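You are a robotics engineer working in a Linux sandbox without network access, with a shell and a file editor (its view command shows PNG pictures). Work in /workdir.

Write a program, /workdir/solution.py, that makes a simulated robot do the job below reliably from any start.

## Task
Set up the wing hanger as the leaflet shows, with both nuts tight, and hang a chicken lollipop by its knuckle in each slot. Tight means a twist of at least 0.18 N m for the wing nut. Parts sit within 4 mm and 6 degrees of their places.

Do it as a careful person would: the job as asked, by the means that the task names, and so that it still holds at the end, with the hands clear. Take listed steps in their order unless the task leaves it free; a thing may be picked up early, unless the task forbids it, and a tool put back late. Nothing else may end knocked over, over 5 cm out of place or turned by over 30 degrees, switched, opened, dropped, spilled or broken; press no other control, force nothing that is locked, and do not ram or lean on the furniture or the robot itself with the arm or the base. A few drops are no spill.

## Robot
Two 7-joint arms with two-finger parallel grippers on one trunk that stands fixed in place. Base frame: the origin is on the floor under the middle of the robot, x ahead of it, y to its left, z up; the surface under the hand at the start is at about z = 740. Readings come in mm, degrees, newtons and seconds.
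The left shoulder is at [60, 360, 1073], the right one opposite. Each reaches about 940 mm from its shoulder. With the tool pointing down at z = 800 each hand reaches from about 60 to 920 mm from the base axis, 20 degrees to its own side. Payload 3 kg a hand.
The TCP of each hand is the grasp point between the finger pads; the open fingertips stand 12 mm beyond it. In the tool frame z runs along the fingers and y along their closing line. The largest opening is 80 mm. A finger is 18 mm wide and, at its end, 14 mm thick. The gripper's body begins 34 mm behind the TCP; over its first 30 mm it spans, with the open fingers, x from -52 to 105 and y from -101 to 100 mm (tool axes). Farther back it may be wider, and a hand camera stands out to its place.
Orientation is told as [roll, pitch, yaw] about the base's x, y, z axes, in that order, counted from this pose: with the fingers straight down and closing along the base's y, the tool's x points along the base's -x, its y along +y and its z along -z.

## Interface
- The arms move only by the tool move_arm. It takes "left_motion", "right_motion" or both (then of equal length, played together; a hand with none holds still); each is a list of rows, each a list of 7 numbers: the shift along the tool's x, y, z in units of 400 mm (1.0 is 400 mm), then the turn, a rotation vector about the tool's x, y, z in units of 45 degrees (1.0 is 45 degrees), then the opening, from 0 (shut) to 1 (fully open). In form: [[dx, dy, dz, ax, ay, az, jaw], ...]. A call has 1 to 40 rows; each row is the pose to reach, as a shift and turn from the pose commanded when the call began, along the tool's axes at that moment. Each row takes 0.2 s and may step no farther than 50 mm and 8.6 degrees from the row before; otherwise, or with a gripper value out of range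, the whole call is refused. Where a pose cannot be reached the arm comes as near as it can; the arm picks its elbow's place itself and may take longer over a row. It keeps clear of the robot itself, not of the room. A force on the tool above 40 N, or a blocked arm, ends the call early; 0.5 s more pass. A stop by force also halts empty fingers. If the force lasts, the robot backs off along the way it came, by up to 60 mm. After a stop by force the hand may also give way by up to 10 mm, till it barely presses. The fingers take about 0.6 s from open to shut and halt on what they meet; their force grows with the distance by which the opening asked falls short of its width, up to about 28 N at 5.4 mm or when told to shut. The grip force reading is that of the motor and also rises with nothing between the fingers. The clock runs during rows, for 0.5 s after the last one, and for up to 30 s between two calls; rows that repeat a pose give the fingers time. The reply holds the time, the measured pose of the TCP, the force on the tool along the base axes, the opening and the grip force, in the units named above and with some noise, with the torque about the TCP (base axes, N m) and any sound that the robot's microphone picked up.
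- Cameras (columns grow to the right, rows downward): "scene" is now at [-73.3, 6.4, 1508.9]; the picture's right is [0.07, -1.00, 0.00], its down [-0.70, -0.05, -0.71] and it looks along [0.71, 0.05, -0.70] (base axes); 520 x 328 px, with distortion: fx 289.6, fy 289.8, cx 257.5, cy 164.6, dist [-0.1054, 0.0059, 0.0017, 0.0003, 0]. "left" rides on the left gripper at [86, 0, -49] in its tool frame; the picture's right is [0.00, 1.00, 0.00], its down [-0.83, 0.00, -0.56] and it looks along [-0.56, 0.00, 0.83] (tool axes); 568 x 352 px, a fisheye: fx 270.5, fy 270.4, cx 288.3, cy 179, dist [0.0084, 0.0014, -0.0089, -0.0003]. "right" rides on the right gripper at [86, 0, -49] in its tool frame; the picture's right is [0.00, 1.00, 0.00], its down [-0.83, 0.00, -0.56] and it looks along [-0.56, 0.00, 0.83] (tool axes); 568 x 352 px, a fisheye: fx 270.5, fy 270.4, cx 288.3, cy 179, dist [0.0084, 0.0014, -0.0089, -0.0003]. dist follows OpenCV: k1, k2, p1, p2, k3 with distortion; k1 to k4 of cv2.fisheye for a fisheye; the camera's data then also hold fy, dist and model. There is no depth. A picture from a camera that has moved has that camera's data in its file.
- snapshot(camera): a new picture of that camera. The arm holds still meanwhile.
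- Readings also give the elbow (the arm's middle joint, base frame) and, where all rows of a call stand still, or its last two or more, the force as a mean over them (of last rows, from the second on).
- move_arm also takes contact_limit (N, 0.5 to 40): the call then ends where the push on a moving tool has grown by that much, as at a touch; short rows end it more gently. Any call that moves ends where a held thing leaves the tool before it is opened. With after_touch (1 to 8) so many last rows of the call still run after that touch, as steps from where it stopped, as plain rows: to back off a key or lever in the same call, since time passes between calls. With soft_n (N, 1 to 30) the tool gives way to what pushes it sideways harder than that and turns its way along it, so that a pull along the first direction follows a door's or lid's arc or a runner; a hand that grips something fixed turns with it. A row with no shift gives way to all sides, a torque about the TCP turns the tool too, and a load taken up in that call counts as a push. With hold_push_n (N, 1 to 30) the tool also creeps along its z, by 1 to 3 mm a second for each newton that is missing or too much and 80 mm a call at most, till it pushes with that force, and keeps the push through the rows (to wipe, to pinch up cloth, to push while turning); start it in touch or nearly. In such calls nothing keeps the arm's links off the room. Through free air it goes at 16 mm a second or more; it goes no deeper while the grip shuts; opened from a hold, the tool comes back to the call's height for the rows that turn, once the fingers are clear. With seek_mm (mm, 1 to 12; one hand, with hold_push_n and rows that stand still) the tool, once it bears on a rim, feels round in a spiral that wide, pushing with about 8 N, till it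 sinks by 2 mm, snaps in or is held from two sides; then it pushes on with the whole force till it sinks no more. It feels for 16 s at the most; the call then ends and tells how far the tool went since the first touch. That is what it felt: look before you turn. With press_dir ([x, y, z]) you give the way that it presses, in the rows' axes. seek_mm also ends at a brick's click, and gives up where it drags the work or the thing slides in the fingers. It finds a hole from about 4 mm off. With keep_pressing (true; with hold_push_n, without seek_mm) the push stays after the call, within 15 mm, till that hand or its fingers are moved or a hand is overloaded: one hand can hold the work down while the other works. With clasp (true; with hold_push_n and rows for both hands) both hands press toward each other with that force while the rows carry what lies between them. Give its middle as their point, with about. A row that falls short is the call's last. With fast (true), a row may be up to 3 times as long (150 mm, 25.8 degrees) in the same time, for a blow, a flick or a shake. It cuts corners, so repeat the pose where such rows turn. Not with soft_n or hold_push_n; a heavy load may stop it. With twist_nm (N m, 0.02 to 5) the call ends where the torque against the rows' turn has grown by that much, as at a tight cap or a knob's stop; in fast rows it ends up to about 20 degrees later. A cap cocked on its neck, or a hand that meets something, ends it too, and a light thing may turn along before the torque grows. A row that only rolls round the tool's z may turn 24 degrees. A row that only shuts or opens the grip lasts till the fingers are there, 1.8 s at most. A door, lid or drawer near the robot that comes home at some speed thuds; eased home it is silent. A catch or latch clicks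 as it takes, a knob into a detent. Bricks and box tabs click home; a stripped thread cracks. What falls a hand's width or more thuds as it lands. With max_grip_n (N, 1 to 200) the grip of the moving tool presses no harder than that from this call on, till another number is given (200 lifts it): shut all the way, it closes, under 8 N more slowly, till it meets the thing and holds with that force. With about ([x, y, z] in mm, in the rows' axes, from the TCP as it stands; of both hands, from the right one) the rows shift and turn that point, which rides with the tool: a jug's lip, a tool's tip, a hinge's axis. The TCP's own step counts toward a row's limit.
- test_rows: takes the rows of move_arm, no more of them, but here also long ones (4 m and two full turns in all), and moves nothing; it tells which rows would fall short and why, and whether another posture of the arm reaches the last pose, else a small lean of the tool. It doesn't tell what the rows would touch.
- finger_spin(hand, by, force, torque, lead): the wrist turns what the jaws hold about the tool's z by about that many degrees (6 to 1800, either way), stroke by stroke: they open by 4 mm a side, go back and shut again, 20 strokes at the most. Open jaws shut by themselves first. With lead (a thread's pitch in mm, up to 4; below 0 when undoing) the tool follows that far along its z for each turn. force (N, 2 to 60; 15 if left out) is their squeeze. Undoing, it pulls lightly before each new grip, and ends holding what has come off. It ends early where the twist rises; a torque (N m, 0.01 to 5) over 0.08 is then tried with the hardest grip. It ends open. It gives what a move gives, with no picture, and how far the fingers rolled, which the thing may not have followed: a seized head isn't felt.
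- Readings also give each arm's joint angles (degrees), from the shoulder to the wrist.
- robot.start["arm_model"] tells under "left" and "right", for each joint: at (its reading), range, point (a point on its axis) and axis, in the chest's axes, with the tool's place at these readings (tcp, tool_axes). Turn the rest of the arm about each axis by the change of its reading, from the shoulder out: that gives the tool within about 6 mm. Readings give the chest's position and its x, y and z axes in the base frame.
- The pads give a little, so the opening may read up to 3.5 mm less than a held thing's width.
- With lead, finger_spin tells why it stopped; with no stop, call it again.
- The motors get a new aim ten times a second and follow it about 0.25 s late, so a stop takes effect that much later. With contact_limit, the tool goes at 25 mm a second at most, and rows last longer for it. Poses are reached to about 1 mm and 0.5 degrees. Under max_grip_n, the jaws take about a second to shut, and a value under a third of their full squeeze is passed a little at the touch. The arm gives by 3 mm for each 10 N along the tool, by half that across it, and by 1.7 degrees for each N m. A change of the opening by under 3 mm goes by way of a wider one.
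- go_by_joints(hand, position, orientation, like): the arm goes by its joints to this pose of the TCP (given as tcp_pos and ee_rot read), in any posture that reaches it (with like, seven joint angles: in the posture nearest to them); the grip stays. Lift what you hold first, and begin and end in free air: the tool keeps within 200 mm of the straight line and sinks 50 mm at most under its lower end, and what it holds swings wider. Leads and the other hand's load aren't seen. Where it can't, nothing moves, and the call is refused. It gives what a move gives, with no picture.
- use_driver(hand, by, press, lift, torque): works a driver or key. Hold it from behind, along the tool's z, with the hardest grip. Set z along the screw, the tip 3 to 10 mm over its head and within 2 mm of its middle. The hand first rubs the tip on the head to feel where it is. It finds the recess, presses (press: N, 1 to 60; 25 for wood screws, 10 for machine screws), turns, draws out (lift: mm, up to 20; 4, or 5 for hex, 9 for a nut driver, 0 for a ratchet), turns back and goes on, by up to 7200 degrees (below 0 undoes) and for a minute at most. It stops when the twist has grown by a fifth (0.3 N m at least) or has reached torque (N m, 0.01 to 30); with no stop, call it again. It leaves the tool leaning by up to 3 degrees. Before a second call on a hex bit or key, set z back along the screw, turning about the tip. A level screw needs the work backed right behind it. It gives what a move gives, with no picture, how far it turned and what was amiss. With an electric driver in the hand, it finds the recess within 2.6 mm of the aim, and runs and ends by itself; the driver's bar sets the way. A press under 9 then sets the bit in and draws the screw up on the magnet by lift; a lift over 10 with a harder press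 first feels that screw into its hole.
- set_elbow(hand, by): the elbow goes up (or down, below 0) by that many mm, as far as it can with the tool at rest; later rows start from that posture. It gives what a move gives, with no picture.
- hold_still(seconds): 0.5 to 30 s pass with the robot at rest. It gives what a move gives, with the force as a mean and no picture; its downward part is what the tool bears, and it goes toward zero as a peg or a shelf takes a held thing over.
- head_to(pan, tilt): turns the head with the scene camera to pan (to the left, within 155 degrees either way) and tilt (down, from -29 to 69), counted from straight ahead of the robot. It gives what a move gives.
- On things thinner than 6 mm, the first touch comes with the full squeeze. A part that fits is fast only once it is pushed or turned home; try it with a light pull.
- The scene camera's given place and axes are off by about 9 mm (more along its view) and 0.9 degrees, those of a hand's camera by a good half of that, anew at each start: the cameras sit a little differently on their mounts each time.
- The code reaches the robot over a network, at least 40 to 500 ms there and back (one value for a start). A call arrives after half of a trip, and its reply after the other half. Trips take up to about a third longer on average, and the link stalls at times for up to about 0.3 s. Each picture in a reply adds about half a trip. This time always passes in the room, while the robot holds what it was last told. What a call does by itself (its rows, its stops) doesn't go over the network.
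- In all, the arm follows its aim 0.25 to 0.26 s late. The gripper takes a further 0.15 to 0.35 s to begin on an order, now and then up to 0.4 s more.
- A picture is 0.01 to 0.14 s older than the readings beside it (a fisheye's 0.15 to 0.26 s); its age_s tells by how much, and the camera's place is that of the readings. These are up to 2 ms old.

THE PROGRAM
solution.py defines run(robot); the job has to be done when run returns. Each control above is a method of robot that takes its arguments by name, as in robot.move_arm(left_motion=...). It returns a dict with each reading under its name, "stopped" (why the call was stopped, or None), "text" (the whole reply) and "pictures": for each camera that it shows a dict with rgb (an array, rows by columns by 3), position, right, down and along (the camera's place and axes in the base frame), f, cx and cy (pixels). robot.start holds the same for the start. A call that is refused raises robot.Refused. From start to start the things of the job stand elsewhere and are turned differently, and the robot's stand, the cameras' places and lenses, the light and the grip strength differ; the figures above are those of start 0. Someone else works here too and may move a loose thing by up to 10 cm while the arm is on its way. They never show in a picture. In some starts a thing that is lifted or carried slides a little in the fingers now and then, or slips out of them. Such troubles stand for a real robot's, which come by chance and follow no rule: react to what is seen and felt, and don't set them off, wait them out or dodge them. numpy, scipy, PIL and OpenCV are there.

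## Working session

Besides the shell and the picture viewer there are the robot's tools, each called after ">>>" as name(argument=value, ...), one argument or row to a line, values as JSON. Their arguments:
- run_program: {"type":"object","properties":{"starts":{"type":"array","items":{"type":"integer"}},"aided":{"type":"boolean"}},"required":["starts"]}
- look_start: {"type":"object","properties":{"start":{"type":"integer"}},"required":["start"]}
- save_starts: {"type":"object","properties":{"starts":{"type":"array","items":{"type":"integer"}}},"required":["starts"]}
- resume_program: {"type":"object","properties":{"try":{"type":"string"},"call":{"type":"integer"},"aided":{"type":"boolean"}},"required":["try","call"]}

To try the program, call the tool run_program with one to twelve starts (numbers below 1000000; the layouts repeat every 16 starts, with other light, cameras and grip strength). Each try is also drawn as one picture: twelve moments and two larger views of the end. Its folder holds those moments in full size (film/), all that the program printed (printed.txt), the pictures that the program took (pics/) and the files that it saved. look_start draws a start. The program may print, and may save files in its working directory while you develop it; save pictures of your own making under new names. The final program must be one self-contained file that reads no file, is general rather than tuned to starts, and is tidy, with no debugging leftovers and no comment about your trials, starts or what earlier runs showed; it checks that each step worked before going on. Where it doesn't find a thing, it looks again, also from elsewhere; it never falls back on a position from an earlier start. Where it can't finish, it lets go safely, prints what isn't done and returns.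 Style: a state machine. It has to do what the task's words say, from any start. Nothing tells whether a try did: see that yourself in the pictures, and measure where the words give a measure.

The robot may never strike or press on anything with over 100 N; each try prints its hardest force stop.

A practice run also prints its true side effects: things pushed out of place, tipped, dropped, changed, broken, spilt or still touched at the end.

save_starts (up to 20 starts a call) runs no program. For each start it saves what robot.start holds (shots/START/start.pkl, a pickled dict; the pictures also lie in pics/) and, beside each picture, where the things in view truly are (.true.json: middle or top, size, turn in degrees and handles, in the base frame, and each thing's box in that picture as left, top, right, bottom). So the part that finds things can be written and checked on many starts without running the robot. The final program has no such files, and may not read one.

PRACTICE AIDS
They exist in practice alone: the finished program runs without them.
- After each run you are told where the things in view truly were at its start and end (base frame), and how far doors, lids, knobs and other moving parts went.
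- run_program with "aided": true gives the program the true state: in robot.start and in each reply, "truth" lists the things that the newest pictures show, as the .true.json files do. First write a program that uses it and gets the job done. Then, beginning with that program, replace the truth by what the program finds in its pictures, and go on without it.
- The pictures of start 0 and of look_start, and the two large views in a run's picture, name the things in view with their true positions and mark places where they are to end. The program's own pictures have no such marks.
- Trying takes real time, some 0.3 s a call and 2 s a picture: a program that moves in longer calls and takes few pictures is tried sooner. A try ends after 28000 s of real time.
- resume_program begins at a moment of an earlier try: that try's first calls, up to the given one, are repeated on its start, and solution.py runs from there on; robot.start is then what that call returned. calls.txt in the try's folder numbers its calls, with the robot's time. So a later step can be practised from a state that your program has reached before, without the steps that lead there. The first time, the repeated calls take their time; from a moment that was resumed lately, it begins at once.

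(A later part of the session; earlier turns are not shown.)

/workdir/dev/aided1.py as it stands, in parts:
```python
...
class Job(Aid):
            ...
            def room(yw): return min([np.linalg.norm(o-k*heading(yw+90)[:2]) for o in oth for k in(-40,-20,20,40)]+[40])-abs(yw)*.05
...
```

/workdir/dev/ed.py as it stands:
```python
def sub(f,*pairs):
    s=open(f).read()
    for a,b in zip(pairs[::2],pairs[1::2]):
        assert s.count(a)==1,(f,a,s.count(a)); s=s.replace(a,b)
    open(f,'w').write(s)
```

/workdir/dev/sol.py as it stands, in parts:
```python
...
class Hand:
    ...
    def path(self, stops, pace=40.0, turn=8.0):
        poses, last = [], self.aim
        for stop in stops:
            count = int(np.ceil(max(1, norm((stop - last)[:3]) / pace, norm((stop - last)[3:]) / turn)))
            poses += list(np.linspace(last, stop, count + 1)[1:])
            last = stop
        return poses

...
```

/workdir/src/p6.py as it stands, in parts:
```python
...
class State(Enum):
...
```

```bash
cd /workdir; cat src/p4.py src/p5.py
```

```text
from p3 import *


# ---------------------------------------------------------------------------------------------------- the arms

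OPEN = 80.0
WRIST_BACK, WRIST_ASIDE, ARM_LENGTH = 207.0, 88.0, 715.0
HANDS_APART = 205.0
HALF_TURN = 179.0
GIVE_PER_NEWTON = np.array([0.15, 0.15, 0.3])


class Setback(Exception):
    """A step did not go as planned."""


def wrist_of(pose):
    return mapped(tool_frame(pose), -WRIST_BACK * Z)


class Hand:
    """One arm with its gripper and camera. aim is the commanded pose, load the thing that it holds."""

    def __init__(self, robot, side):
        self.robot, self.side, self.reply = robot, side, robot.start
        self.sign = 1 if side == "left" else -1
        first_joint = np.array(robot.start["arm_model"][side]["point"][0])
        self.shoulder = robot.start["chest position"] + first_joint @ np.array(robot.start["chest axes"])
        self.rest_pose = at(self.shoulder + [285, 15 * self.sign, -33])
        self.aim = self.rest_pose
        self.aim, self.jaw = self.pose, OPEN
        self.mount = np.zeros(6)
        self.load = None

    def reading(self, name):
        return np.array(self.reply[f"{self.side}_{name}"])

    @property
    def pose(self):
        turn = rigid(self.reading("tcp_pos"), *self.reading("ee_rot")[::-1])
        return tool_pose(turn @ DOWN, self.aim[3])

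    @property
    def gap(self):
        return float(self.reading("finger_gap"))

    def slack(self, pose):
        """By how much the arm could stretch beyond the pose, or come nearer to where the other hand rests."""
        along, wrist = tool_frame(pose)[:3, 2], wrist_of(pose)
        arm = wrist - self.shoulder
        return min(ARM_LENGTH - np.hypot(arm @ along, norm(np.cross(arm, along)) - WRIST_ASIDE),
                   apart(wrist, self.rest_pose[:3] * [1, -1, 1]) - HANDS_APART)

    def easy_yaw(self, point):
        """The yaw at which the wrist is in the middle of its range."""
        return bearing(point[:3] - self.shoulder) - 45 * self.sign

    def winding(self, pose):
        """About how far the wrist is from the middle of its range."""
        return pose[3] - self.easy_yaw(pose) - self.sign * max(0, pose[4])

    def reaches(self, pose):
        return self.slack(pose) > 6 and abs(self.winding(pose)) < 145

    def drawn_in(self, pose):
        """The pose, moved toward the shoulder till it is well within reach."""
        while self.slack(pose) < 20 and apart(pose, self.shoulder) > 100:
            pose = moved(pose, 5 * heading(bearing(self.shoulder - pose[:3])))
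        return pose

    def rows(self, poses, jaw):
        base = inverse(tool_frame(self.aim))
        steps = [base @ tool_frame(pose) for pose in poses]
        return [[*step[:3, 3] / 400, *Rotation.from_matrix(step[:3, :3]).as_rotvec(degrees=True) / 45, jaw / OPEN]
                for step in steps]

    def send(self, poses, jaw, **options):
        """Plays the poses; False if the hand stopped on the way or fell short."""
        while poses:
            within = np.abs(np.array(poses[:40])[:, 3] - self.aim[3]) < HALF_TURN + 0.5
            count = len(within) if within.all() else within.argmin()
            self.reply = self.robot.move_arm(**{f"{self.side}_motion": self.rows(poses[:count], jaw)}, **options)
            self.aim, self.jaw, poses = poses[count - 1], jaw, poses[count:]
            short = "out of reach" in self.reply["text"] and norm((self.pose - self.aim)[:3]) > 5
            if self.reply["stopped"] or short:
                self.aim = self.pose
                return False
        return True

    def path(self, stops, pace=40.0, turn=8.0):
        poses, last = [], self.aim
        for stop in stops:
            count = int(np.ceil(max(1, norm((stop - last)[:3]) / pace, norm((stop - last)[3:]) / turn)))
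            poses += list(np.linspace(last, stop, count + 1)[1:])
            last = stop
        return poses

    def try_move(self, *stops, jaw=None, pace=40.0, turn=8.0, rest=0, **options):
        poses = self.path(stops, pace, turn)
        poses += [poses[-1] if poses else self.aim] * rest
        return self.send(poses, self.jaw if jaw is None else jaw, **options)

    def move(self, *stops, **options):
        if not self.try_move(*stops, **options):
            raise Setback(f"the {self.side} arm stopped: {self.reply['stopped'] or 'out of reach'}")
        self.check_load()

    def glide(self, *stops, jaw=None, rest=0):
        """Moves through free air in legs, and keeps the elbow in between them."""
        poses = self.path(stops, 30 if self.load else 42)
        legs = np.array_split(poses, int(np.ceil(len(poses) / 6)))
        for leg in legs:
            self.straighten()
            self.move(*leg, jaw=jaw, pace=45, turn=8.3, rest=rest if leg is legs[-1] else 0)

    def park(self):
        """Goes to the pose of rest. It is reached from the front, which does not swing the elbow out."""
        risen = level(self.aim, max(self.aim[2], self.rest_pose[2] - 70))
        self.glide(risen, risen, moved(self.rest_pose, (140, 0, 0)), jaw=OPEN)
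        self.glide(self.rest_pose)

    def check_load(self):
        if self.load and self.gap < 1.5:
            raise Setback(f"the {self.load.kind.name} slipped out")

    def straighten(self):
        """Brings the elbow back over the line from shoulder to wrist; left alone it drifts out toward the walls."""
        for _ in range(4):
            joints = self.reading("joint angles")
            if abs(joints[2]) < 10:
                break
            step = np.clip(joints[2], -20, 20)
            joints[[0, 2]] += step * np.cos(np.radians(joints[1])), -step
            try:
                self.reply = self.robot.go_by_joints(hand=self.side, position=list(self.aim[:3]), like=list(joints),
                                                     orientation=list(wrap(self.aim[:2:-1])))
            except self.robot.Refused:
                break

    def touch(self, shift, force, pace):
        """Shifts the hand till it meets something; True if it did."""
        met = not self.try_move(moved(self.aim, shift), pace=pace, contact_limit=force)
        self.check_load()
        return met

    def seek(self, force):
        """Feels round for the hole that the load bears on the rim of, pushes it in, and eases off."""
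        self.send([self.aim] * 2, self.jaw, hold_push_n=force, seek_mm=4, press_dir=list(-tool_frame(self.aim)[2, :3]))
        self.aim = moved(self.pose, -GIVE_PER_NEWTON * self.reading("ft_force"))
        self.move(self.pose)

    def roll(self, angle, sink=0.0, rest=0, **options):
        """Turns the hand about its own axis, clockwise as seen from above."""
        parts = np.linspace(0, 1, 1 + int(np.ceil(abs(angle) / 23)))[1:]
        poses = [tool_pose(tool_frame(self.aim) @ rigid(part * sink * Z, part * angle), self.aim[3] - part * angle)
                 for part in parts]
        return self.send(poses + poses[-1:] * rest, self.jaw, **options)

    def grip(self, jaw):
        self.send([self.aim] * 2, jaw)

    def holds(self, grip):
        return abs(self.gap - grip.width) < max(2.0, 0.25 * grip.width)

    def settle(self, pose, load):
        """Goes to the pose and takes out the error with which the arm brings the load there."""
        for _ in range(3):
            self.move(self.aim + pose - self.pose, pace=15, rest=1)
            miss = (load.carried_by(tool_frame(pose)).balls - load.carried_by(tool_frame(self.pose)).balls)[:, :3]
            if (np.abs(miss) < [0.45, 0.45, 1.2]).all():
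                break

    def look(self):
        picture = self.robot.snapshot(camera=self.side)["pictures"][self.side]
        return View(picture, self.mount, self.pose, self.gap)
from p4 import *


# ---------------------------------------------------------------------------------------------------- the table

HIGHEST_CARRY = 245.0
LEFT_END = 480.0             # how far to the left of the pan a hand may go; a wall stands beyond the table
SPOTS = [(x, y) for x in (-170, -135) for y in range(-60, 341, 40)]


@dataclass
class Fit:
    """How a part goes down into its place."""
    depth: float             # of the place under where the part first meets its mate
    left: float              # of that depth once the part is pushed home
    slack: float             # by how much the hand may stay higher than that
    force: float


FITS = {POST: Fit(28, 0, 12, 6), RAIL: Fit(17, 0, 6, 7), NUT: Fit(13, 6, 3, 3)}


@dataclass(eq=False)
class Place:
    """Where a thing is to end, in the pan's frame."""
    name: str
    kind: Kind
    pose: np.ndarray
    filled: bool = False
    setbacks: int = 0
    plan: object = None      # by which it was filled
    twist: float = 0.0       # that a nut has been given, in N m
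    inspected: bool = False


def places_in_order():
    sides = (("right", -POST_Y), ("left", POST_Y))
    return ([Place(f"the {side} post", POST, rigid((0, y, 4))) for side, y in sides]
            + [Place("the rail", RAIL, rigid((0, 0, 104), 90))]
            + [Place(f"the {side} wing nut", NUT, rigid((0, y, 108))) for side, y in sides]
            + [Place(f"the lollipop in {row} slot {number}", LOLLIPOP, rigid((x, y, 40)))
               for row, x in (("far", 27), ("near", -27)) for number, y in enumerate(SLOT_YS, 1)])


class Room:
    """What is known of the table top. origin is where the pan first stood, on the board."""

    def __init__(self):
        self.origin = self.pan = None
        self.places = places_in_order()
        self.fixtures = []
        self.loose = []
        self.decoys = []

    @property
    def board(self):
        return self.origin[2, 3]

    def point(self, x, y):
        return mapped(self.origin, (x, y, 0))

    def seat(self, place):
        return self.pan @ place.pose

    def things(self, kind):
        return [thing for thing in self.loose if thing.kind is kind]

    def balls(self, but=()):
        """The room that is taken, without that of the given loose things."""
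        mounted = [Thing(place.kind, self.seat(place)) for place in self.places if place.filled]
        return np.vstack([balls_at(self.pan, PAN_BALLS), *self.fixtures]
                         + [thing.balls for thing in mounted + self.loose if thing not in but])

    def floors(self, point):
        """The heights at which a thing may rest at a point: in the pan, else on the board or on the table."""
        in_pan = (np.abs(mapped(inverse(self.pan), point)[:2]) < (60, 145)).all()
        return [self.board + 4] if in_pan else [self.board, self.board - BOARD_THICKNESS]

    def find(self, kind, views, centre, span, trusted):
        """Notes the things that the views show; unless they are trusted, a better earlier sighting stays."""
        taken = np.vstack([self.balls(but=self.things(kind)), *self.decoys])
        found = detect(kind, views, level(at(centre), self.board)[:3], span, taken, self.floors, [centre] * trusted)
        for thing in found:
            same = [other for other in self.things(kind) if overlap(thing, other)]
            if trusted or all(thing.score > other.score for other in same):
                self.loose = [other for other in self.loose if other not in same] + [thing]
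        return found

    def hanger_in(self, views, kind):
        """The pan's pose by those parts of the hanger that a thing of this kind has to line up with."""
        mates = {POST: POST, RAIL: POST, NUT: RAIL, LOLLIPOP: RAIL}[kind]
        shape = [Placed(mates.shape, place.pose) for place in self.places if place.filled and place.kind is mates]
        shape += [] if kind is LOLLIPOP else PAN_SHAPE

        def fitted(guess):
            pose, _ = fit(shape, views, guess, [4, 4, 0, 0, 0, 2])
            return likeness(shape, views, pose)[0], pose

        score, pan = fitted(self.pan)
        if score < 0.28:
            turned = [self.pan @ rigid(yaw=yaw) for yaw in range(-32, 33, 4)]
            far_score, far_pan = fitted(sweep([shape], views, turned, grid(120, 4), 3)[0][1])
            return far_pan if far_score > max(0.33, 1.4 * score) else self.pan
        return pan

    def way_out(self, place):
        """The direction in which a thing leaves its place."""
        return np.sign(place.pose[0, 3]) * self.pan[:3, 0] if place.kind is LOLLIPOP else Z

    def staging(self, place):
        """The shift from a place to where a thing is held for a last look before it goes in."""
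        return 47 * self.way_out(place) + 14 * Z if place.kind is LOLLIPOP else (FITS[place.kind].depth + 20) * Z

    def at_place(self, place, views):
        """The thing that the views show in the place or a little way out of it, or None."""
        kind, shape = place.kind, [KNUCKLE] if place.kind is LOLLIPOP else place.kind.shape
        poses = [self.seat(place) @ rigid(yaw=yaw) for yaw in (range(0, 180, 12) if kind is NUT else [0])]
        ways = np.outer(range(0, 16 if kind is LOLLIPOP else 7, 3), self.way_out(place))
        _, pose = sweep([shape], views, poses, (grid(2, 1)[:, None] + ways).reshape(-1, 3), 1)[0]
        pose, _ = fit(shape, views, pose, [2, 2, 2, 0, 0, 0 if kind is LOLLIPOP else 5])
        return Thing(kind, pose) if likeness(shape, views, pose)[0] > 0.15 else None

    def sits(self, thing, place):
        return thing is not None and norm(thing.pose[:3, 3] - self.seat(place)[:3, 3]) < 3.2


def clearance(balls, pose, jaw, load=None, tips=True):
    """The least distance between the balls and the hand at a pose with its load."""
    half = jaw / 2
    boxes = np.array([(-9, 9, half + 14, 0, 12), (-9, 9, half + 23, -8, 0), (-9, 9, half + 33, -17, -8),
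                      (-12, 12, half + 52, -34, -17), (-45, 45, 101, -48, -34), (-52, 88, 101, -60, -48),
                      (-52, 105, 101, -250, -60)][0 if tips else 2:])
    low, high = boxes[:, [0, 2, 3]] * [1, -1, 1], boxes[:, [1, 2, 4]]
    local = mapped(inverse(tool_frame(pose)), balls[:, :3])
    gaps = norm(local[:, None] - np.clip(local[:, None], low, high), axis=2) - balls[:, 3:]
    return min(gaps.min(), spacing(np.c_[local, balls[:, 3]], load.balls)) if load else gaps.min()


def spacing(one, other):
    """The least distance between two sets of balls."""
    return (cdist(one[:, :3], other[:, :3]) - one[:, 3:] - other[:, 3]).min()


# ---------------------------------------------------------------------------------------------------- planning

PITCHES = (0, -12, -24)
SIDEWAYS = 77.0


@dataclass(eq=False)
class Plan:
    """How a hand takes a thing and where it puts it: into its place or, as the given result, on a free spot."""
    cost: float
    hand: Hand
    thing: Thing
    grip: Grip
    pick: np.ndarray
    put: np.ndarray
    result: Thing = None
    hold: np.ndarray = None  # the hand's frame in that of the place

    @property
    def load(self):
        return self.thing.seen_from(tool_frame(self.pick))


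def holds(hand, kind, pose, pitch, turns=None):
    """The poses in which the hand holds a standing thing with its fingers leaning by the pitch."""
    return [tool_pose(pose @ rigid(kind.grip.height * Z, turn, pitch) @ DOWN, hand.easy_yaw(pose[:3, 3]))
            for turn in (range(0, 360, kind.period or 15) if turns is None else turns)]


def centred(thing):
    """The pose of the thing, shifted to rest on the origin."""
    return rigid(-np.r_[thing.balls[:, :2].mean(0), thing.bottom]) @ thing.pose


class Planner:
    """Chooses the thing, the hand and the grasp for a place."""

    def __init__(self, room, hands):
        self.room, self.hands = room, hands
        self.failed_poses = []

    def plan(self, place, favourite, busy_hand):
        """The easiest way to fill the place, else the easiest move that makes that possible, else None."""
        things = self.room.things(place.kind)
        plans = [plan for thing in things if thing.upright for plan in self.installs(thing, place)]
        if not plans:
            plans = [plan for thing in things
                     for plan in (self.relays(thing, place) if thing.upright else self.rightings(thing))]
        return min(plans, default=None, key=lambda plan: plan.cost - 10 * plan.thing.score
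                   - 30 * (plan.thing is favourite) - 2 * (plan.hand is busy_hand))

    def unloading(self, plan):
        """A plan for putting the load of a plan that has failed on a free spot, or None."""
        thing = plan.thing
        if plan.result is None:
            plans = self.set_downs(0, plan.hand, thing, plan.grip, plan.pick, self.standing(thing))
        else:
            plans = self.stand_ups(thing) if plan.result.upright and not thing.upright else self.set_downs(
                0, plan.hand, thing, plan.grip, plan.pick, self.on_spots(thing, centred(plan.result)))
        return min((other for other in plans if other.hand is plan.hand), default=None, key=lambda other: other.cost)

    def effort(self, hand, pose, grip, balls, tips=True):
        """How awkward a pose is; infinite if it is out of reach or too tight."""
        wrist, top = wrist_of(pose), level(pose, self.room.board + HIGHEST_CARRY - 15)
        left, folded = wrist[1] - self.room.origin[1, 3], max(0, 520 - apart(wrist, hand.shoulder))
        if left > LEFT_END or not (hand.reaches(pose) and hand.reaches(top)):
            return np.inf
        free = clearance(balls, pose, grip.opening, tips=tips)
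        failed = sum(norm((pose - other) * [1, 1, 1, 1.5, 2, 2]) < 20 for other in self.failed_poses)
        return (np.inf if free < 1 else 0.5 * max(0, 18 - free) + 0.04 * max(0, 50 - hand.slack(pose))
                + 0.02 * abs(pose[3]) + (0.1 + 0.0015 * folded) * max(0, -pose[4]) + 0.04 * max(0, left - 150)
                + 15 * failed)

    def easiest(self, hand, poses, grip, balls, tips=True):
        return min(((self.effort(hand, pose, grip, balls, tips), pose) for pose in poses), key=lambda pair: pair[0])

    def picks(self, thing, pitches, balls):
        for hand, pitch in product(self.hands, pitches):
            cost, pick = self.easiest(hand, holds(hand, thing.kind, thing.pose, pitch), thing.kind.grip, balls)
            if cost < np.inf:
                yield cost, hand, pitch, pick

    def installs(self, thing, place, but=()):
        kind, seat, balls = thing.kind, self.room.seat(place), self.room.balls(but=(thing, *but))
        for cost, hand, pitch, pick in self.picks(thing, PITCHES if kind in (POST, LOLLIPOP) else [0], balls):
            easy = hand.easy_yaw(seat[:3, 3])
            turns = {LOLLIPOP: (0, -15, 15), NUT: [np.clip(0, easy - 25, easy + 55) - yaw_of(seat)]}.get(kind)
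            puts = [put for put in holds(hand, kind, seat, pitch, turns)
                    if self.effort(hand, moved(put, self.room.staging(place)), kind.grip, balls, False) < np.inf]
            if puts:
                extra, put = self.easiest(hand, puts, kind.grip, balls, False)
                if extra < np.inf:
                    yield Plan(cost + extra + 0.01 * apart(pick, put), hand, thing, kind.grip, pick, put,
                               hold=inverse(seat) @ tool_frame(put))

    def on_spots(self, thing, pose):
        """The thing in the given pose about each spot where it has room."""
        balls = self.room.balls(but=[thing])
        results = [Thing(thing.kind, self.room.origin @ rigid((x, y, 0)) @ pose, thing.score) for x, y in SPOTS]
        return [result for result in results if spacing(balls, result.balls) > 22]

    def set_downs(self, cost, hand, thing, grip, pick, results):
        balls = self.room.balls(but=[thing])
        for result in results:
            put = tool_pose(result.pose @ inverse(thing.pose) @ tool_frame(pick), hand.easy_yaw(result.middle))
            extra = self.effort(hand, put, grip, balls)
            if extra < np.inf:
                yield Plan(cost + extra + 0.01 * apart(pick, put), hand, thing, grip, pick, put, result)

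    def standing(self, thing):
        """The thing standing on each spot where it has room, turned in several ways."""
        turns = (90, 270) if thing.kind is RAIL else range(0, 360, 90)
        return [result for turn in turns for result in self.on_spots(thing, rigid(yaw=turn))]

    def relays(self, thing, place):
        """Moves of a standing thing to a spot from where it can be put into its place."""
        picks = list(self.picks(thing, [0] if thing.kind is RAIL else PITCHES, self.room.balls(but=[thing])))
        for result in self.standing(thing) if picks else []:
            onward = next(self.installs(result, place, but=[thing]), None)
            for cost, hand, _, pick in picks if onward else []:
                yield from self.set_downs(cost + onward.cost, hand, thing, thing.kind.grip, pick, [result])

    def rightings(self, thing):
        if thing.kind.side_grip:
            yield from self.stand_ups(thing)
            yield from self.lays(thing)

    def stand_ups(self, thing):
        """The hand takes a lying thing by its top end and turns sideways, which sets the thing upright.

        Its camera then comes near the table, so this is not done beyond the middle of the steel dish.
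        """
        grip, balls = thing.kind.side_grip, self.room.balls(but=[thing])
        point = mapped(thing.pose, grip.height * Z)
        lean, release, height = (96, 58, 20) if thing.kind is NUT else (SIDEWAYS, SIDEWAYS, grip.height)
        for hand in self.hands if mapped(inverse(self.room.origin), point)[1] > -250 else []:
            yaw = hand.easy_yaw(point) + wrap(bearing(-thing.pose[:3, 2]) - hand.easy_yaw(point))
            pick = at(point, yaw, lean - tilt_of(thing.pose))
            cost = self.effort(hand, pick, grip, balls)
            for result in self.on_spots(thing, rigid()) if cost < np.inf else []:
                put = at(result.pose[:3, 3] + height * Z, 90 * hand.sign, release)
                extra = self.effort(hand, put, grip, balls)
                if extra < np.inf:
                    yield Plan(cost + extra + 0.01 * apart(pick, put), hand, thing, grip, pick, put, result)

    def lays(self, thing):
        """The hand takes a lying thing from above and lays it on a spot from where it can be stood up."""
        kind, direction, balls = thing.kind, bearing(thing.pose[:3, 2]), self.room.balls(but=[thing])
        grip, offsets, rolls = kind.side_grip, [0], [0]
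        if kind is LOLLIPOP:
            grip, offsets, rolls = MEAT_GRIP, range(-45, 46, 15), (0, -20, 20)
        point, picks = mapped(thing.pose, grip.height * Z) + (4 * Z if kind is LOLLIPOP else 0), []
        for hand, pitch, turn, offset, roll in product(self.hands, (*PITCHES, -36), (0, 180), offsets, rolls):
            easy = hand.easy_yaw(point)
            pick = at(point, easy + wrap(direction + turn + offset - easy), pitch, roll)
            picks.append((self.effort(hand, pick, grip, balls) + 0.2 * abs(offset) + 0.5 * abs(roll), hand, pick))
        picks = [choice for choice in sorted(picks, key=lambda choice: choice[0])[:8] if choice[0] < np.inf]
        for aim in range(0, 360, 90) if picks else []:
            for result in self.on_spots(thing, rigid(yaw=aim - direction) @ centred(thing)):
                onward = next(self.stand_ups(result), None)
                for cost, hand, pick in picks if onward else []:
                    yield from self.set_downs(cost + onward.cost + 10, hand, thing, grip, pick, [result])
```

```bash
cd /workdir; cat src/p6.py
```

```text
from p5 import *


# ---------------------------------------------------------------------------------------------------- the job

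TABLE_MIDDLE = np.array([650.0, 0.0, 740 + BOARD_THICKNESS])
CALIBRATION_POSES = np.array([(-40, 30, 240, 0, 0, 0), (-40, -20, 165, 20, 0, 22), (-10, 80, 160, 75, 10, 0),
                              (-20, 60, 150, 0, 20, 0), (-100, 40, 150, 0, -22, 0), (-40, 120, 165, -20, 0, -22),
                              (0, 120, 165, -85, -5, 0)], float)
FIRST_LOOKS = {POST: [(-40, 215)], NUT: [(-170, 310)], RAIL: [(-170, 60)],
               LOLLIPOP: [(-150, -230), (-150, -440), (70, -440), (70, -230)]}
ZONES = list(product((-170, 50), range(-440, 441, 220)))
HOVER = 58.0
TIGHT_ENOUGH, TIGHTEN_TO = 0.22, 0.30
SETBACKS_PER_PLACE, SETBACKS_IN_ALL = 9, 40


class State(Enum):
    CALIBRATE = auto()
    SURVEY = auto()
    CHOOSE = auto()
    SEARCH = auto()
    EXAMINE = auto()
    PICK = auto()
    SET_DOWN = auto()
    INSTALL = auto()
    TIGHTEN = auto()
    CHECK = auto()
    ADJUST = auto()
    RECOVER = auto()
    INSPECT = auto()
    FINISH = auto()
    DONE = auto()


class Job:
    """The state machine. Each state is the method of its name, which gives the next state or raises a Setback."""

    def __init__(self, robot):
        self.robot = robot
        self.hands = [Hand(robot, "right"), Hand(robot, "left")]
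        self.hand = self.hands[0]
        self.room = Room()
        self.planner = Planner(self.room, self.hands)
        self.place = self.room.places[0]
        self.plan = None
        self.examined = None        # the thing that has just been measured from close by
        self.lost_at = None         # where a thing has just gone missing
        self.failed_in = None
        self.setbacks = 0

    def run(self):
        state = State.CALIBRATE
        while state is not State.DONE:
            try:
                state = getattr(self, state.name.lower())()
            except (Setback, self.robot.Refused, np.linalg.LinAlgError) as trouble:
                print(f"{self.place.name}: {trouble}")
                self.failed_in = state
                self.setbacks += 1
                self.place.setbacks += 1
                state = State.RECOVER if self.setbacks < SETBACKS_IN_ALL else State.FINISH

    # ------------------------------------------------------------------------------------------------ states

    def calibrate(self):
        """Finds the pan and the leaflet, and how each hand's camera sits on its mount."""
        for hand in self.hands:
            hand.park()
        self.robot.head_to(pan=(0, 20, -20)[self.setbacks % 3], tilt=48)
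        self.hand.move(rest=2)
        scene = View(self.robot.snapshot(camera="scene")["pictures"]["scene"])
        pan = seen_pan = find_pan(scene, TABLE_MIDDLE, 330)
        for hand in self.hands:
            self.hand = hand
            pan = self.calibrate_camera(hand, pan)
            hand.park()
        leaflet = find_leaflet(scene, seen_pan, pan)
        self.room.origin = self.room.pan = pan
        self.room.fixtures = [] if leaflet is None else [balls_at(leaflet, LEAFLET_BALLS)]
        return State.SURVEY

    def survey(self):
        """Looks beside and before the pan for the parts and the lollipops."""
        for kind, zones in FIRST_LOOKS.items():
            for zone in zones:
                self.scan(kind, self.room.point(*zone))
            if kind is POST:
                feet = [post.pose[:3, 3] for post in self.room.things(POST) if post.upright]
                self.room.fixtures += [balls_along(a, b, 24) for a, b in product(feet, feet) if apart(a, b) < 100]
        return State.CHOOSE

    def choose(self):
        """Takes the next place in the leaflet's order and plans how to fill it."""
        empty = [place for place in self.room.places if not place.filled]
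        if not empty:
            return State.INSPECT
        hopeful = [place for place in empty if place.kind is empty[0].kind and place.setbacks < SETBACKS_PER_PLACE]
        if not hopeful:
            return State.FINISH
        self.place = hopeful[0]
        self.plan = self.planner.plan(self.place, self.examined, self.hand)
        if self.plan is None:
            return State.SEARCH
        return State.PICK if self.plan.thing is self.examined else State.EXAMINE

    def search(self):
        """Looks over the whole table for a thing that can be reached, each time from a little elsewhere."""
        kind, offset = self.place.kind, 45 * heading(130 * self.place.setbacks)
        for zone in sorted(ZONES, key=lambda zone: cdist([zone], FIRST_LOOKS[kind]).min()):
            if self.scan(kind, self.room.point(*zone) + offset) and self.planner.plan(self.place, None, None):
                return State.CHOOSE
        self.room.decoys = []
        self.place.setbacks += 3
        raise Setback(f"no {kind.name} is to be found within reach")

    def examine(self):
        """Measures the chosen thing and its neighbours from close by; for the rail, which hides it, the hanger too."""
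        thing, room, hand = self.plan.thing, self.room, self.use(self.plan.hand)
        if thing.kind is RAIL:
            room.pan = room.hanger_in(self.look_twice(hand, room.pan[:3, 3], room.board + 190), RAIL)
        middle = thing.balls[:, :3].mean(0)
        top = (thing.balls[:, 2] + thing.balls[:, 3]).max()
        views = self.look_twice(hand, middle, max(top + 65, room.board + 112))
        room.loose.remove(thing)
        found = room.find(thing.kind, views, thing.middle, 95 if thing.kind is LOLLIPOP else 40, trusted=True)
        self.examined = min(found, default=None, key=lambda other: apart(other.middle, thing.middle))
        if self.examined is None or apart(self.examined.middle, thing.middle) > 30:
            room.decoys.append([*thing.middle, 12])
            self.lost_at = thing.middle
            raise Setback(f"the {thing.kind.name} is not where it was seen")
        return State.CHOOSE

    def pick(self):
        plan, hand, thing = self.plan, self.use(self.plan.hand), self.plan.thing
        self.examined, self.lost_at = None, thing.middle
        self.travel(hand, up(plan.pick, HOVER), plan.grip.opening)
        self.room.loose.remove(thing)
        if likeness(thing.kind.shape, [hand.look()], thing.pose, grid(2, 1), 1).max() < 0.12:
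            raise Setback(f"the {thing.kind.name} has been moved")

        hand.settle(up(plan.pick, HOVER), plan.load)
        if hand.touch((9 - HOVER) * Z, 4, pace=5) and hand.pose[2] > max(plan.pick[2] + 9, thing.bottom + 16):
            raise Setback(f"something is in the way of the fingers at the {thing.kind.name}")
        if thing.upright:
            hand.settle(plan.pick, plan.load)
        elif hand.touch((plan.pick[2] - 1 - hand.pose[2]) * Z, 2.5, pace=2):
            hand.move(up(hand.aim, 0.7))
        hand.grip(0)
        if not hand.holds(plan.grip):
            raise Setback(f"the fingers missed the {thing.kind.name}")

        hand.load, self.lost_at = plan.load, None
        hand.move(up(hand.aim, 25), up(hand.aim, HOVER), pace=15)
        return State.SET_DOWN if plan.result else State.INSTALL

    def set_down(self):
        """Puts the load on its spot, to be taken from there in another way."""
        plan, hand = self.plan, self.hand
        self.travel(hand, up(plan.put, 22))
        hand.touch(-34 * Z, 2.5, pace=2.5)
        hand.move(up(hand.aim, 0.6))
        self.let_go(hand, plan.grip.opening)
        self.room.loose.append(plan.result)
        return State.CHOOSE

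    def install(self):
        """Takes a last look at the hanger and at the load, and puts the load into its place."""
        hand, place, room, plan = self.hand, self.place, self.room, self.plan
        seat = room.seat(place)
        self.travel(hand, moved(tool_pose(seat @ plan.hold, plan.put[3]), room.staging(place)))
        if not hand.holds(plan.grip):
            raise Setback(f"the {place.kind.name} slipped out")
        view = hand.look()
        pan = room.pan if place.kind is RAIL else room.hanger_in([view], place.kind)
        if apart((pan @ place.pose)[:3, 3], seat[:3, 3]) > 4:
            room.pan = pan
            raise Setback("the hanger has been moved")
        place.plan, place.twist = plan, 0.0
        return self.put_in(tool_pose(seat @ plan.hold @ inverse(slide_in_hand(hand.load, view)), plan.put[3]))

    def tighten(self):
        """Runs the nut in the hand down its thread by half turns, then tightens it to a measured twist."""
        hand, place, last_yaw = self.hand, self.place, self.plan.put[3] - HALF_TURN / 2
        lowest = self.room.seat(place)[2, 3] + NUT.grip.height + 2.5
        unloaded = 0.0
        for _ in range(22):
            if not hand.holds(NUT.grip):
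                raise Setback("the fingers missed the nut's wings")
            sink = np.clip(hand.aim[2] - lowest, 0, 0.5)
            if not hand.roll(min(HALF_TURN, hand.aim[3] - last_yaw), sink, twist_nm=0.1):
                break
            hand.grip(44)
            if not hand.roll(-HALF_TURN, rest=2):
                raise Setback("the hand could not turn back")
            unloaded = hand.reading("ft_torque")[2]
            hand.grip(0)
        else:
            raise Setback("the nut does not get tight")
        twists = [0.0]
        while place.twist < TIGHTEN_TO and len(twists) < 26 and hand.gap < 7:
            hand.roll(2, rest=2)
            twists.append(hand.reading("ft_torque")[2] - unloaded)
            place.twist = max(place.twist, np.mean(twists[-2:]))
        self.let_go(hand, 44)
        return State.CHECK

    def check(self):
        """Looks whether the thing sits in its place, and where the hanger stands now."""
        hand, place, room = self.use(self.plan.hand), self.place, self.room
        views = self.look_twice(hand, room.seat(place)[:3, 3], room.board + 190)
        room.pan = room.hanger_in(views, place.kind)
        self.examined = room.at_place(place, views)
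        place.filled = room.sits(self.examined, place) and (place.kind is not NUT or place.twist > TIGHT_ENOUGH)
        if self.examined is None:
            self.lost_at = room.seat(place)[:3, 3]
            raise Setback("it is not in its place")
        if place.filled:
            room.decoys = []
            return State.CHOOSE
        place.setbacks += 2
        return State.ADJUST if place.setbacks < SETBACKS_PER_PLACE else State.CHOOSE

    def adjust(self):
        """Takes hold again of a thing that is nearly in its place, or not yet tight, and repeats the last step."""
        hand, plan, thing = self.hand, self.plan, self.examined
        grasp = tool_pose(thing.pose @ plan.hold, plan.put[3])
        if thing.kind is NUT:
            grasp = at(grasp[:3] + Z, plan.put[3] + wrap(yaw_of(thing.pose) - plan.put[3] - 10, 180) + 10)
        self.travel(hand, up(grasp, 30), 44 if thing.kind is NUT else plan.grip.opening)
        hand.touch(-26 * Z, 4, pace=5)
        hand.settle(grasp, plan.load)
        hand.grip(0)
        if not hand.holds(plan.grip):
            raise Setback(f"the fingers missed the {thing.kind.name}")
        if thing.kind is NUT:
            self.place.twist = 0.0
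            return State.TIGHTEN
        hand.load = plan.load
        hand.move(up(hand.aim, 6), pace=5)
        return self.put_in(tool_pose(self.room.seat(self.place) @ plan.hold, plan.put[3]))

    def recover(self):
        """Gets the hand clear after a setback, and finds out how things stand."""
        hand, room, self.examined = self.hand, self.room, None
        if room.origin is None:
            return State.CALIBRATE if self.setbacks < 4 else State.FINISH
        if self.failed_in in (State.PICK, State.SET_DOWN):
            self.planner.failed_poses.append(self.plan.pick if self.failed_in is State.PICK else self.plan.put)
        hand.try_move(rest=2)
        if hand.load and hand.holds(self.plan.grip):
            hand.move(level(hand.aim, max(hand.aim[2], room.board + 170)), pace=20)
            if self.failed_in is State.INSTALL and self.place.setbacks % 3:
                return State.INSTALL
            self.plan = self.planner.unloading(self.plan)
            return State.SET_DOWN if self.plan else State.FINISH
        if hand.load or self.failed_in is State.TIGHTEN:
            self.lost_at = hand.pose[:3]
        at_place = (self.failed_in in (State.INSTALL, State.TIGHTEN, State.ADJUST)
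                    and apart(hand.pose, room.seat(self.place)[:3, 3]) < 20)
        self.let_go(hand, max(hand.jaw, self.plan.grip.opening if self.plan else 0))
        if at_place:
            self.lost_at = None
            return State.CHECK
        if self.failed_in is State.SURVEY:
            return State.SURVEY if self.setbacks < 4 else State.CHOOSE
        lost_at, self.lost_at = self.lost_at, None
        if lost_at is not None:
            self.scan(self.place.kind, lost_at)
        return State.CHOOSE

    def inspect(self):
        """Looks the finished hanger over; whatever seems to have left its place is checked again."""
        room = self.room
        for side in (1, -1):
            places = [place for place in room.places
                      if place.kind in (NUT, LOLLIPOP) and place.pose[1, 3] * side > 0 and not place.inspected]
            if places:
                centre = mapped(room.pan, (0, 70 * side, 0))
                views = self.look_twice(self.use(self.nearest_hand(centre)), centre, room.board + 200)
                room.pan = room.hanger_in(views, LOLLIPOP)
            for place in places:
                place.inspected = True
                if not room.sits(room.at_place(place, views), place):
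                    self.place, self.plan = place, place.plan
                    return State.CHECK
        return State.FINISH

    def finish(self):
        """Lets go, takes the hands away and tells what is not done."""
        hand = self.hand
        try:
            if hand.load:
                hand.try_move(level(hand.aim, self.room.board), pace=4, contact_limit=3)
            if hand.jaw < OPEN:
                self.let_go(hand, max(hand.jaw, hand.gap + 14))
            hand.park()
        except (Setback, self.robot.Refused) as trouble:
            print(f"could not take the hand away: {trouble}")
        undone = [place.name for place in self.room.places if not place.filled]
        print("Not done: " + ", ".join(undone) if undone else "The hanger is set up and every slot holds a lollipop.")
        return State.DONE

    # ------------------------------------------------------------------------------------------------ moving

    def use(self, hand):
        """Makes this the working hand, with the other one out of the way."""
        if hand is not self.hand:
            self.hand.park()
            self.hand = hand
        return hand

    def nearest_hand(self, point):
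        return min(self.hands, key=lambda hand: apart(hand.shoulder, point) - 20 * (hand is self.hand))

    def travel(self, hand, goal, jaw=None):
        """Takes the hand up, across and down to the goal, no higher than it takes to clear everything."""
        board, balls = self.room.board, self.room.balls()
        below = (hand.load.balls[:, 2] + hand.load.balls[:, 3]).max() if hand.load else 0
        for height in np.r_[board + 100 + max(12, below):board + HIGHEST_CARRY:8, board + HIGHEST_CARRY]:
            start, end = (level(pose, max(pose[2], height)) for pose in (hand.aim, goal))
            if all(clearance(balls, pose, OPEN, hand.load) > 14 for pose in np.linspace(start, end, 25)):
                break
        if start[2] > hand.aim[2] + 1:
            hand.move(start, jaw=jaw, pace=30)
        hand.glide(*[end] * 2 * bool(end[2] > goal[2] + 1), goal, jaw=jaw, rest=2)

    def let_go(self, hand, opening):
        hand.load = None
        hand.grip(opening)
        rise = np.clip(self.room.board + 190 - hand.aim[2], 0, HOVER)
        hand.move(hand.aim, up(hand.aim, rise / 3), up(hand.aim, rise), pace=20)

    def put_in(self, put):
        """Brings the load the last bit of the way into its place; gives the next state."""
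        hand, kind = self.hand, self.place.kind
        if kind is LOLLIPOP:
            self.hang(hand, put)
        else:
            self.push_home(hand, put, FITS[kind])
        if kind is NUT:
            hand.load = None
            return State.TIGHTEN
        self.let_go(hand, 27 if kind is LOLLIPOP else kind.grip.opening)
        return State.CHECK

    def push_home(self, hand, put, how):
        """Lowers the load into its place; if it bears on the rim, the hand pushes harder, then feels for the hole."""
        def home():
            return hand.pose[2] < put[2] + how.left + how.slack

        above = up(put, how.depth + 5)
        hand.settle(above, hand.load)
        for force, pace in ((how.force, 4), (9, 3)):
            hand.touch((put[2] + how.left - 7 - hand.aim[2]) * Z, force, pace)
            if home():
                return
        hand.seek(how.force + 4)
        if not home():
            hand.try_move(level(hand.aim, above[2]), pace=10)
            raise Setback("it does not go into its place")

    def hang(self, hand, put):
        """Slides the lollipop's bone into the slot and lowers the knuckle onto the rail."""
        outward, along = self.room.way_out(self.place), self.room.pan[:3, 1]
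        for aside in (0.0, 1.8, -1.8):
            entry = moved(put, 29 * outward + aside * along + 8 * Z)
            hand.settle(entry, hand.load)
            hand.touch(-29.4 * outward, 3, pace=5)
            if (hand.pose - put)[:3] @ outward < 4:
                hand.touch(-14 * Z, 2.5, pace=3)
                return
            hand.move(entry, pace=10)
        hand.move(moved(entry, 20 * outward), pace=10)
        raise Setback("the bone does not go into the slot")

    # ------------------------------------------------------------------------------------------------ looking

    def calibrate_camera(self, hand, pan):
        """Fits the pan and the camera's mount to pictures from several sides; gives the pan's pose."""
        views = []
        for pose in CALIBRATION_POSES * [1, hand.sign, 1, hand.sign, 1, hand.sign]:
            if pan is None:
                raise Setback("the drip pan is not to be found")
            hand.glide(hand.drawn_in(moved(pose, pan[:3, 3])), rest=2)
            views.append(hand.look())
            if len(views) == 1:
                pan = find_pan(views[0], pan[:3, 3], 110)
        pan, change = fit(PAN_SHAPE, views, pan, [20, 20, 10, 0, 0, 5, 10, 10, 10, 1, 1, 1], (16, 12, 8, 5, 3, 2, 2, 1.5))
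        if min(likeness(PAN_SHAPE, [view], pan)[0] for view in views) < 0.45:
            raise Setback("the pictures of the drip pan do not agree")
        hand.mount = change[6:]
        return pan

    def look_twice(self, hand, point, height, pitch=0.0):
        """Two pictures of a point, from its left and its right."""
        middle = min(point[1], self.room.origin[1, 3] + LEFT_END - 62)
        poses = [at((point[0] - 18, middle + y, height), 0, pitch) for y in (42, -42)]
        shift = max((hand.drawn_in(pose) - pose for pose in poses), key=norm)
        views, balls = [], self.room.balls()
        for pose in sorted(poses + shift, key=lambda pose: apart(pose, hand.aim)):
            while clearance(balls, pose, OPEN) < 15:
                pose = moved(pose, (-4, 0, 6))
            self.travel(hand, pose, OPEN)
            views.append(hand.look())
        return views

    def scan(self, kind, centre):
        """Notes the things of a kind that are around a point."""
        room = self.room
        near_edge = mapped(inverse(room.origin), centre)[0] < -100
        views = self.look_twice(self.use(self.nearest_hand(centre)), centre, room.board + 190, 10 * near_edge)
        return room.find(kind, views, centre, 170, trusted=False)


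def slide_in_hand(load, view):
    """How the view shows the load to have slid in the fingers, in the tool's frame; a small slide is left to touch."""
    _, change = fit(load.kind.shape, [view], view.tool @ load.pose, [1, 0, 4, 0, 4, 0], (12, 9, 7, 5, 3, 2, 2), view.tool)
    slide = nudge(change)
    return slide if np.abs(load.carried_by(slide).balls - load.balls).max() > 4 else np.eye(4)


def run(robot):
    Job(robot).run()
```

```bash
cd /workdir; python3 - <<'E'
import sys; sys.path.insert(0,'dev')
from ed import sub
sub('src/p6.py','''        if place.filled:
            room.decoys = []
            return State.CHOOSE
''','''        if place.filled:
            room.tidy()
            return State.CHOOSE
''')
sub('src/p5.py','''    def floors(self, point):''','''    def tidy(self):
        """Forgets the false sightings: the decoys, and things of a kind of which all are in their places."""
        wanted = {place.kind for place in self.places if not place.filled}
        self.loose, self.decoys = [thing for thing in self.loose if thing.kind in wanted], []

    def floors(self, point):''')
E
python3 build.py; cat dev/mockall.sh; time bash dev/mockall.sh 2>&1 | tail -20
cat > solution.py <<'E'
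import sys, traceback; sys.path.insert(0,'/workdir/dev')
import main as m
def run(robot):
    out=sys.stdout; sys.stdout=open('log.txt','w',buffering=1)
    try: j=m.run(robot); print('undone',[p.name for p in j.room.places if not p.filled][:2],'setbacks',j.setbacks,file=out)
    except Exception: traceback.print_exc(file=sys.stdout); print('CRASH',file=out)
    sys.stdout=out
E
cp solution.py dev/stub_full.py; cat dev/rec.py
```

```text
cd /workdir; python3 dev/mock1.py "list(range(0,16,2))" > /tmp/a.txt & python3 dev/mock1.py "list(range(1,16,2))" > /tmp/b.txt; wait; cat /tmp/a.txt /tmp/b.txt
12 0 [580.  10.] 980s 530 calls 119 pics cpu 52 Rl~lay(-68,0>0,0) Rl~stand(0,-22>-90,77)    
     elbow 163 (397, 371, 53, '[ 485.  375. 1040.    0.    0.   -0.]') wall-elbow 213 limit (-5, 'l', 4, 220) gbj 41 [(482, 2, 888), (19, 1, 915)]
14 0 [680.  10.] 1020s 551 calls 122 pics cpu 46 Ln~stand(-181,0>90,58) Rl~lay(18,-12>105,-11) Ll~stand(-90,-22>90,77)    
     elbow 158 (388, 340, 489, '[ 358.  340. 1024.    0.    0.    0.]') wall-elbow 222 limit (8, 'l', 4, 5) gbj 29 [(17, 2, 915), (35, 2, 915)]
1 0 [580.  10.] 901s 488 calls 113 pics cpu 40     
     elbow 113 (397, 371, 52, '[ 485.  375. 1040.    0.    0.   -0.]') wall-elbow 213 limit (-1, 'l', 4, 134) gbj 33 [(19, 1, 915), (37, 1, 915)]
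3 0 [730.  10.] 896s 484 calls 113 pics cpu 30     
     elbow 121 (390, 369, 131, '[ 485.  375. 1040.    0.    0.    0.]') wall-elbow 220 limit (8, 'l', 4, 6) gbj 21 [(18, 2, 915), (36, 2, 915)]
5 0 [580.  60.] 973s 526 calls 119 pics cpu 45 Rl~lay(98,0>0,0) Rl~stand(0,-21>-90,77)    
     elbow 118 (389, 319, 54, '[ 485.  375. 1040.    0.    0.   -0.]') wall-elbow 271 limit (7, 'r', 4, 449) gbj 36 [(19, 2, 915), (55, 1, 1040)]
7 0 [730.  10.] 927s 502 calls 116 pics cpu 43 Ln~relay(-69,0>0,0)    
     elbow 133 (388, 369, 147, '[ 485.  375. 1040.   -0.    0.    0.]') wall-elbow 222 limit (8, 'l', 4, 5) gbj 22 [(17, 2, 915), (35, 2, 915)]
9 0 [630.  10.] 927s 502 calls 116 pics cpu 52 Ln~stand(-90,0>90,58)    
     elbow 146 (400, 372, 52, '[ 485.  375. 1040.    0.    0.   -0.]') wall-elbow 210 limit (3, 'l', 4, 131) gbj 29 [(17, 2, 915), (35, 2, 915)]
11 0 [730.  60.] 928s 504 calls 116 pics cpu 46 Ln~relay(-44,0>0,0)    
     elbow 127 (390, 319, 148, '[ 485.  375. 1040.   -0.    0.    0.]') wall-elbow 270 limit (8, 'l', 4, 6) gbj 25 [(19, 2, 915), (38, 2, 915)]
13 0 [730. -40.] 987s 534 calls 119 pics cpu 47 Rl~lay(70,0>0,0) Rl~stand(0,-22>-90,77)    
     elbow 120 (393, 420, 54, '[ 485.  375. 1040.    0.    0.   -0.]') wall-elbow 167 limit (8, 'l', 4, 5) gbj 30 [(17, 2, 915), (37, 2, 915)]
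15 0 [680. 110.] 1042s 563 calls 122 pics cpu 57 Ln~stand(-96,0>90,58) Rl~lay(26,-36>15,-36) Rl~stand(0,-20>-90,77)    
     elbow 133 (450, 385, 229, '[544. 510. 746. -96.  -0.   0.]') wall-elbow 260 limit (8, 'l', 4, 5) gbj 46 [(19, 2, 915), (39, 2, 915)]
"""Dev-only: records pictures with truth, logs calls."""
import pickle, numpy as np
np.set_printoptions(precision=1,suppress=True,linewidth=200)
class Rec:
    def __init__(s,robot,save=True):
        s._r=robot; s.jf=open('joints.txt','w',buffering=1); s.start=robot.start; s.Refused=robot.Refused; s.f=None; s.tag=''; s.job=None; s.n=0; s.calls=0; s.truth=robot.start.get('truth') or []; s.last=robot.start
    def __getattr__(s,name):
        f=getattr(s._r,name)
        def g(**k):
            try: r=f(**k); s.calls+=1
            except s.Refused as e: print('   REFUSED',name,e); raise
            if name=='test_rows': return r
            if 'time' in r: s.last=r
            if name=='snapshot':
                cam=k['camera']; d=dict(r['pictures'][cam]); T=r.get('truth') or []
                if isinstance(T,dict): T=T.get('things',T)
                s.truth=T; d.update(tag=s.tag,cam=cam,truth=T,call=s.calls,time=s.last['time'])
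                if cam!='scene':
                    H=[h for h in s.job.hands if h.side==cam][0]; d.update(pose=H.pose,gap=H.gap,mount=H.mount.copy())
                if s.n%50==0: s.f=open('shots%02d.pkl'%(s.n//50),'wb')
                pickle.dump(d,s.f); s.f.flush()
                s.n+=1
            elif name in('move_arm','go_by_joints'):
                h=k.get('hand') or ('left' if 'left_motion' in k else 'right')
                print(s.calls,s.tag.split()[0] if name=='move_arm' else 'GBJ%.1f'%r['time'],h[0],*r[h+'_tcp_pos'],*r[h+'_ee_rot'][::-1],'E',*r[h+'_elbow'],'J',*r[h+'_joint angles'],file=s.jf)
                known=('hardest','stops so far','time','left_','right_','chest','head pan','left joints','right joints')
                ex=[l for l in r['text'].split('\n') if l and not l.startswith(known)]
                ex=[e.replace('the force on the tool changed by as much as was asked','TOUCH').replace('the commanded pose','cmd')[:200 if 'stopped in' not in e else 60] for e in ex]
                if ex: print(f"   [{s.calls}] {r['time']:.0f}s",h[0],r[h+'_tcp_pos'],r[h+'_ee_rot'],'F',r[h+'_ft_force'],'T',r[h+'_ft_torque'],'gap',r[h+'_finger_gap'],'Ey',r[h+'_elbow'][1],'>>',ex)
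            return r
        return g
def shots(path):
    import glob; o=[]
    for p in sorted(glob.glob(path+'/shots*.pkl')):
        with open(p,'rb') as f:
            while True:
                try: o.append(pickle.load(f))
                except Exception: break
    return o
real	6m38.339s
user	12m32.618s
sys	0m0.743s
```

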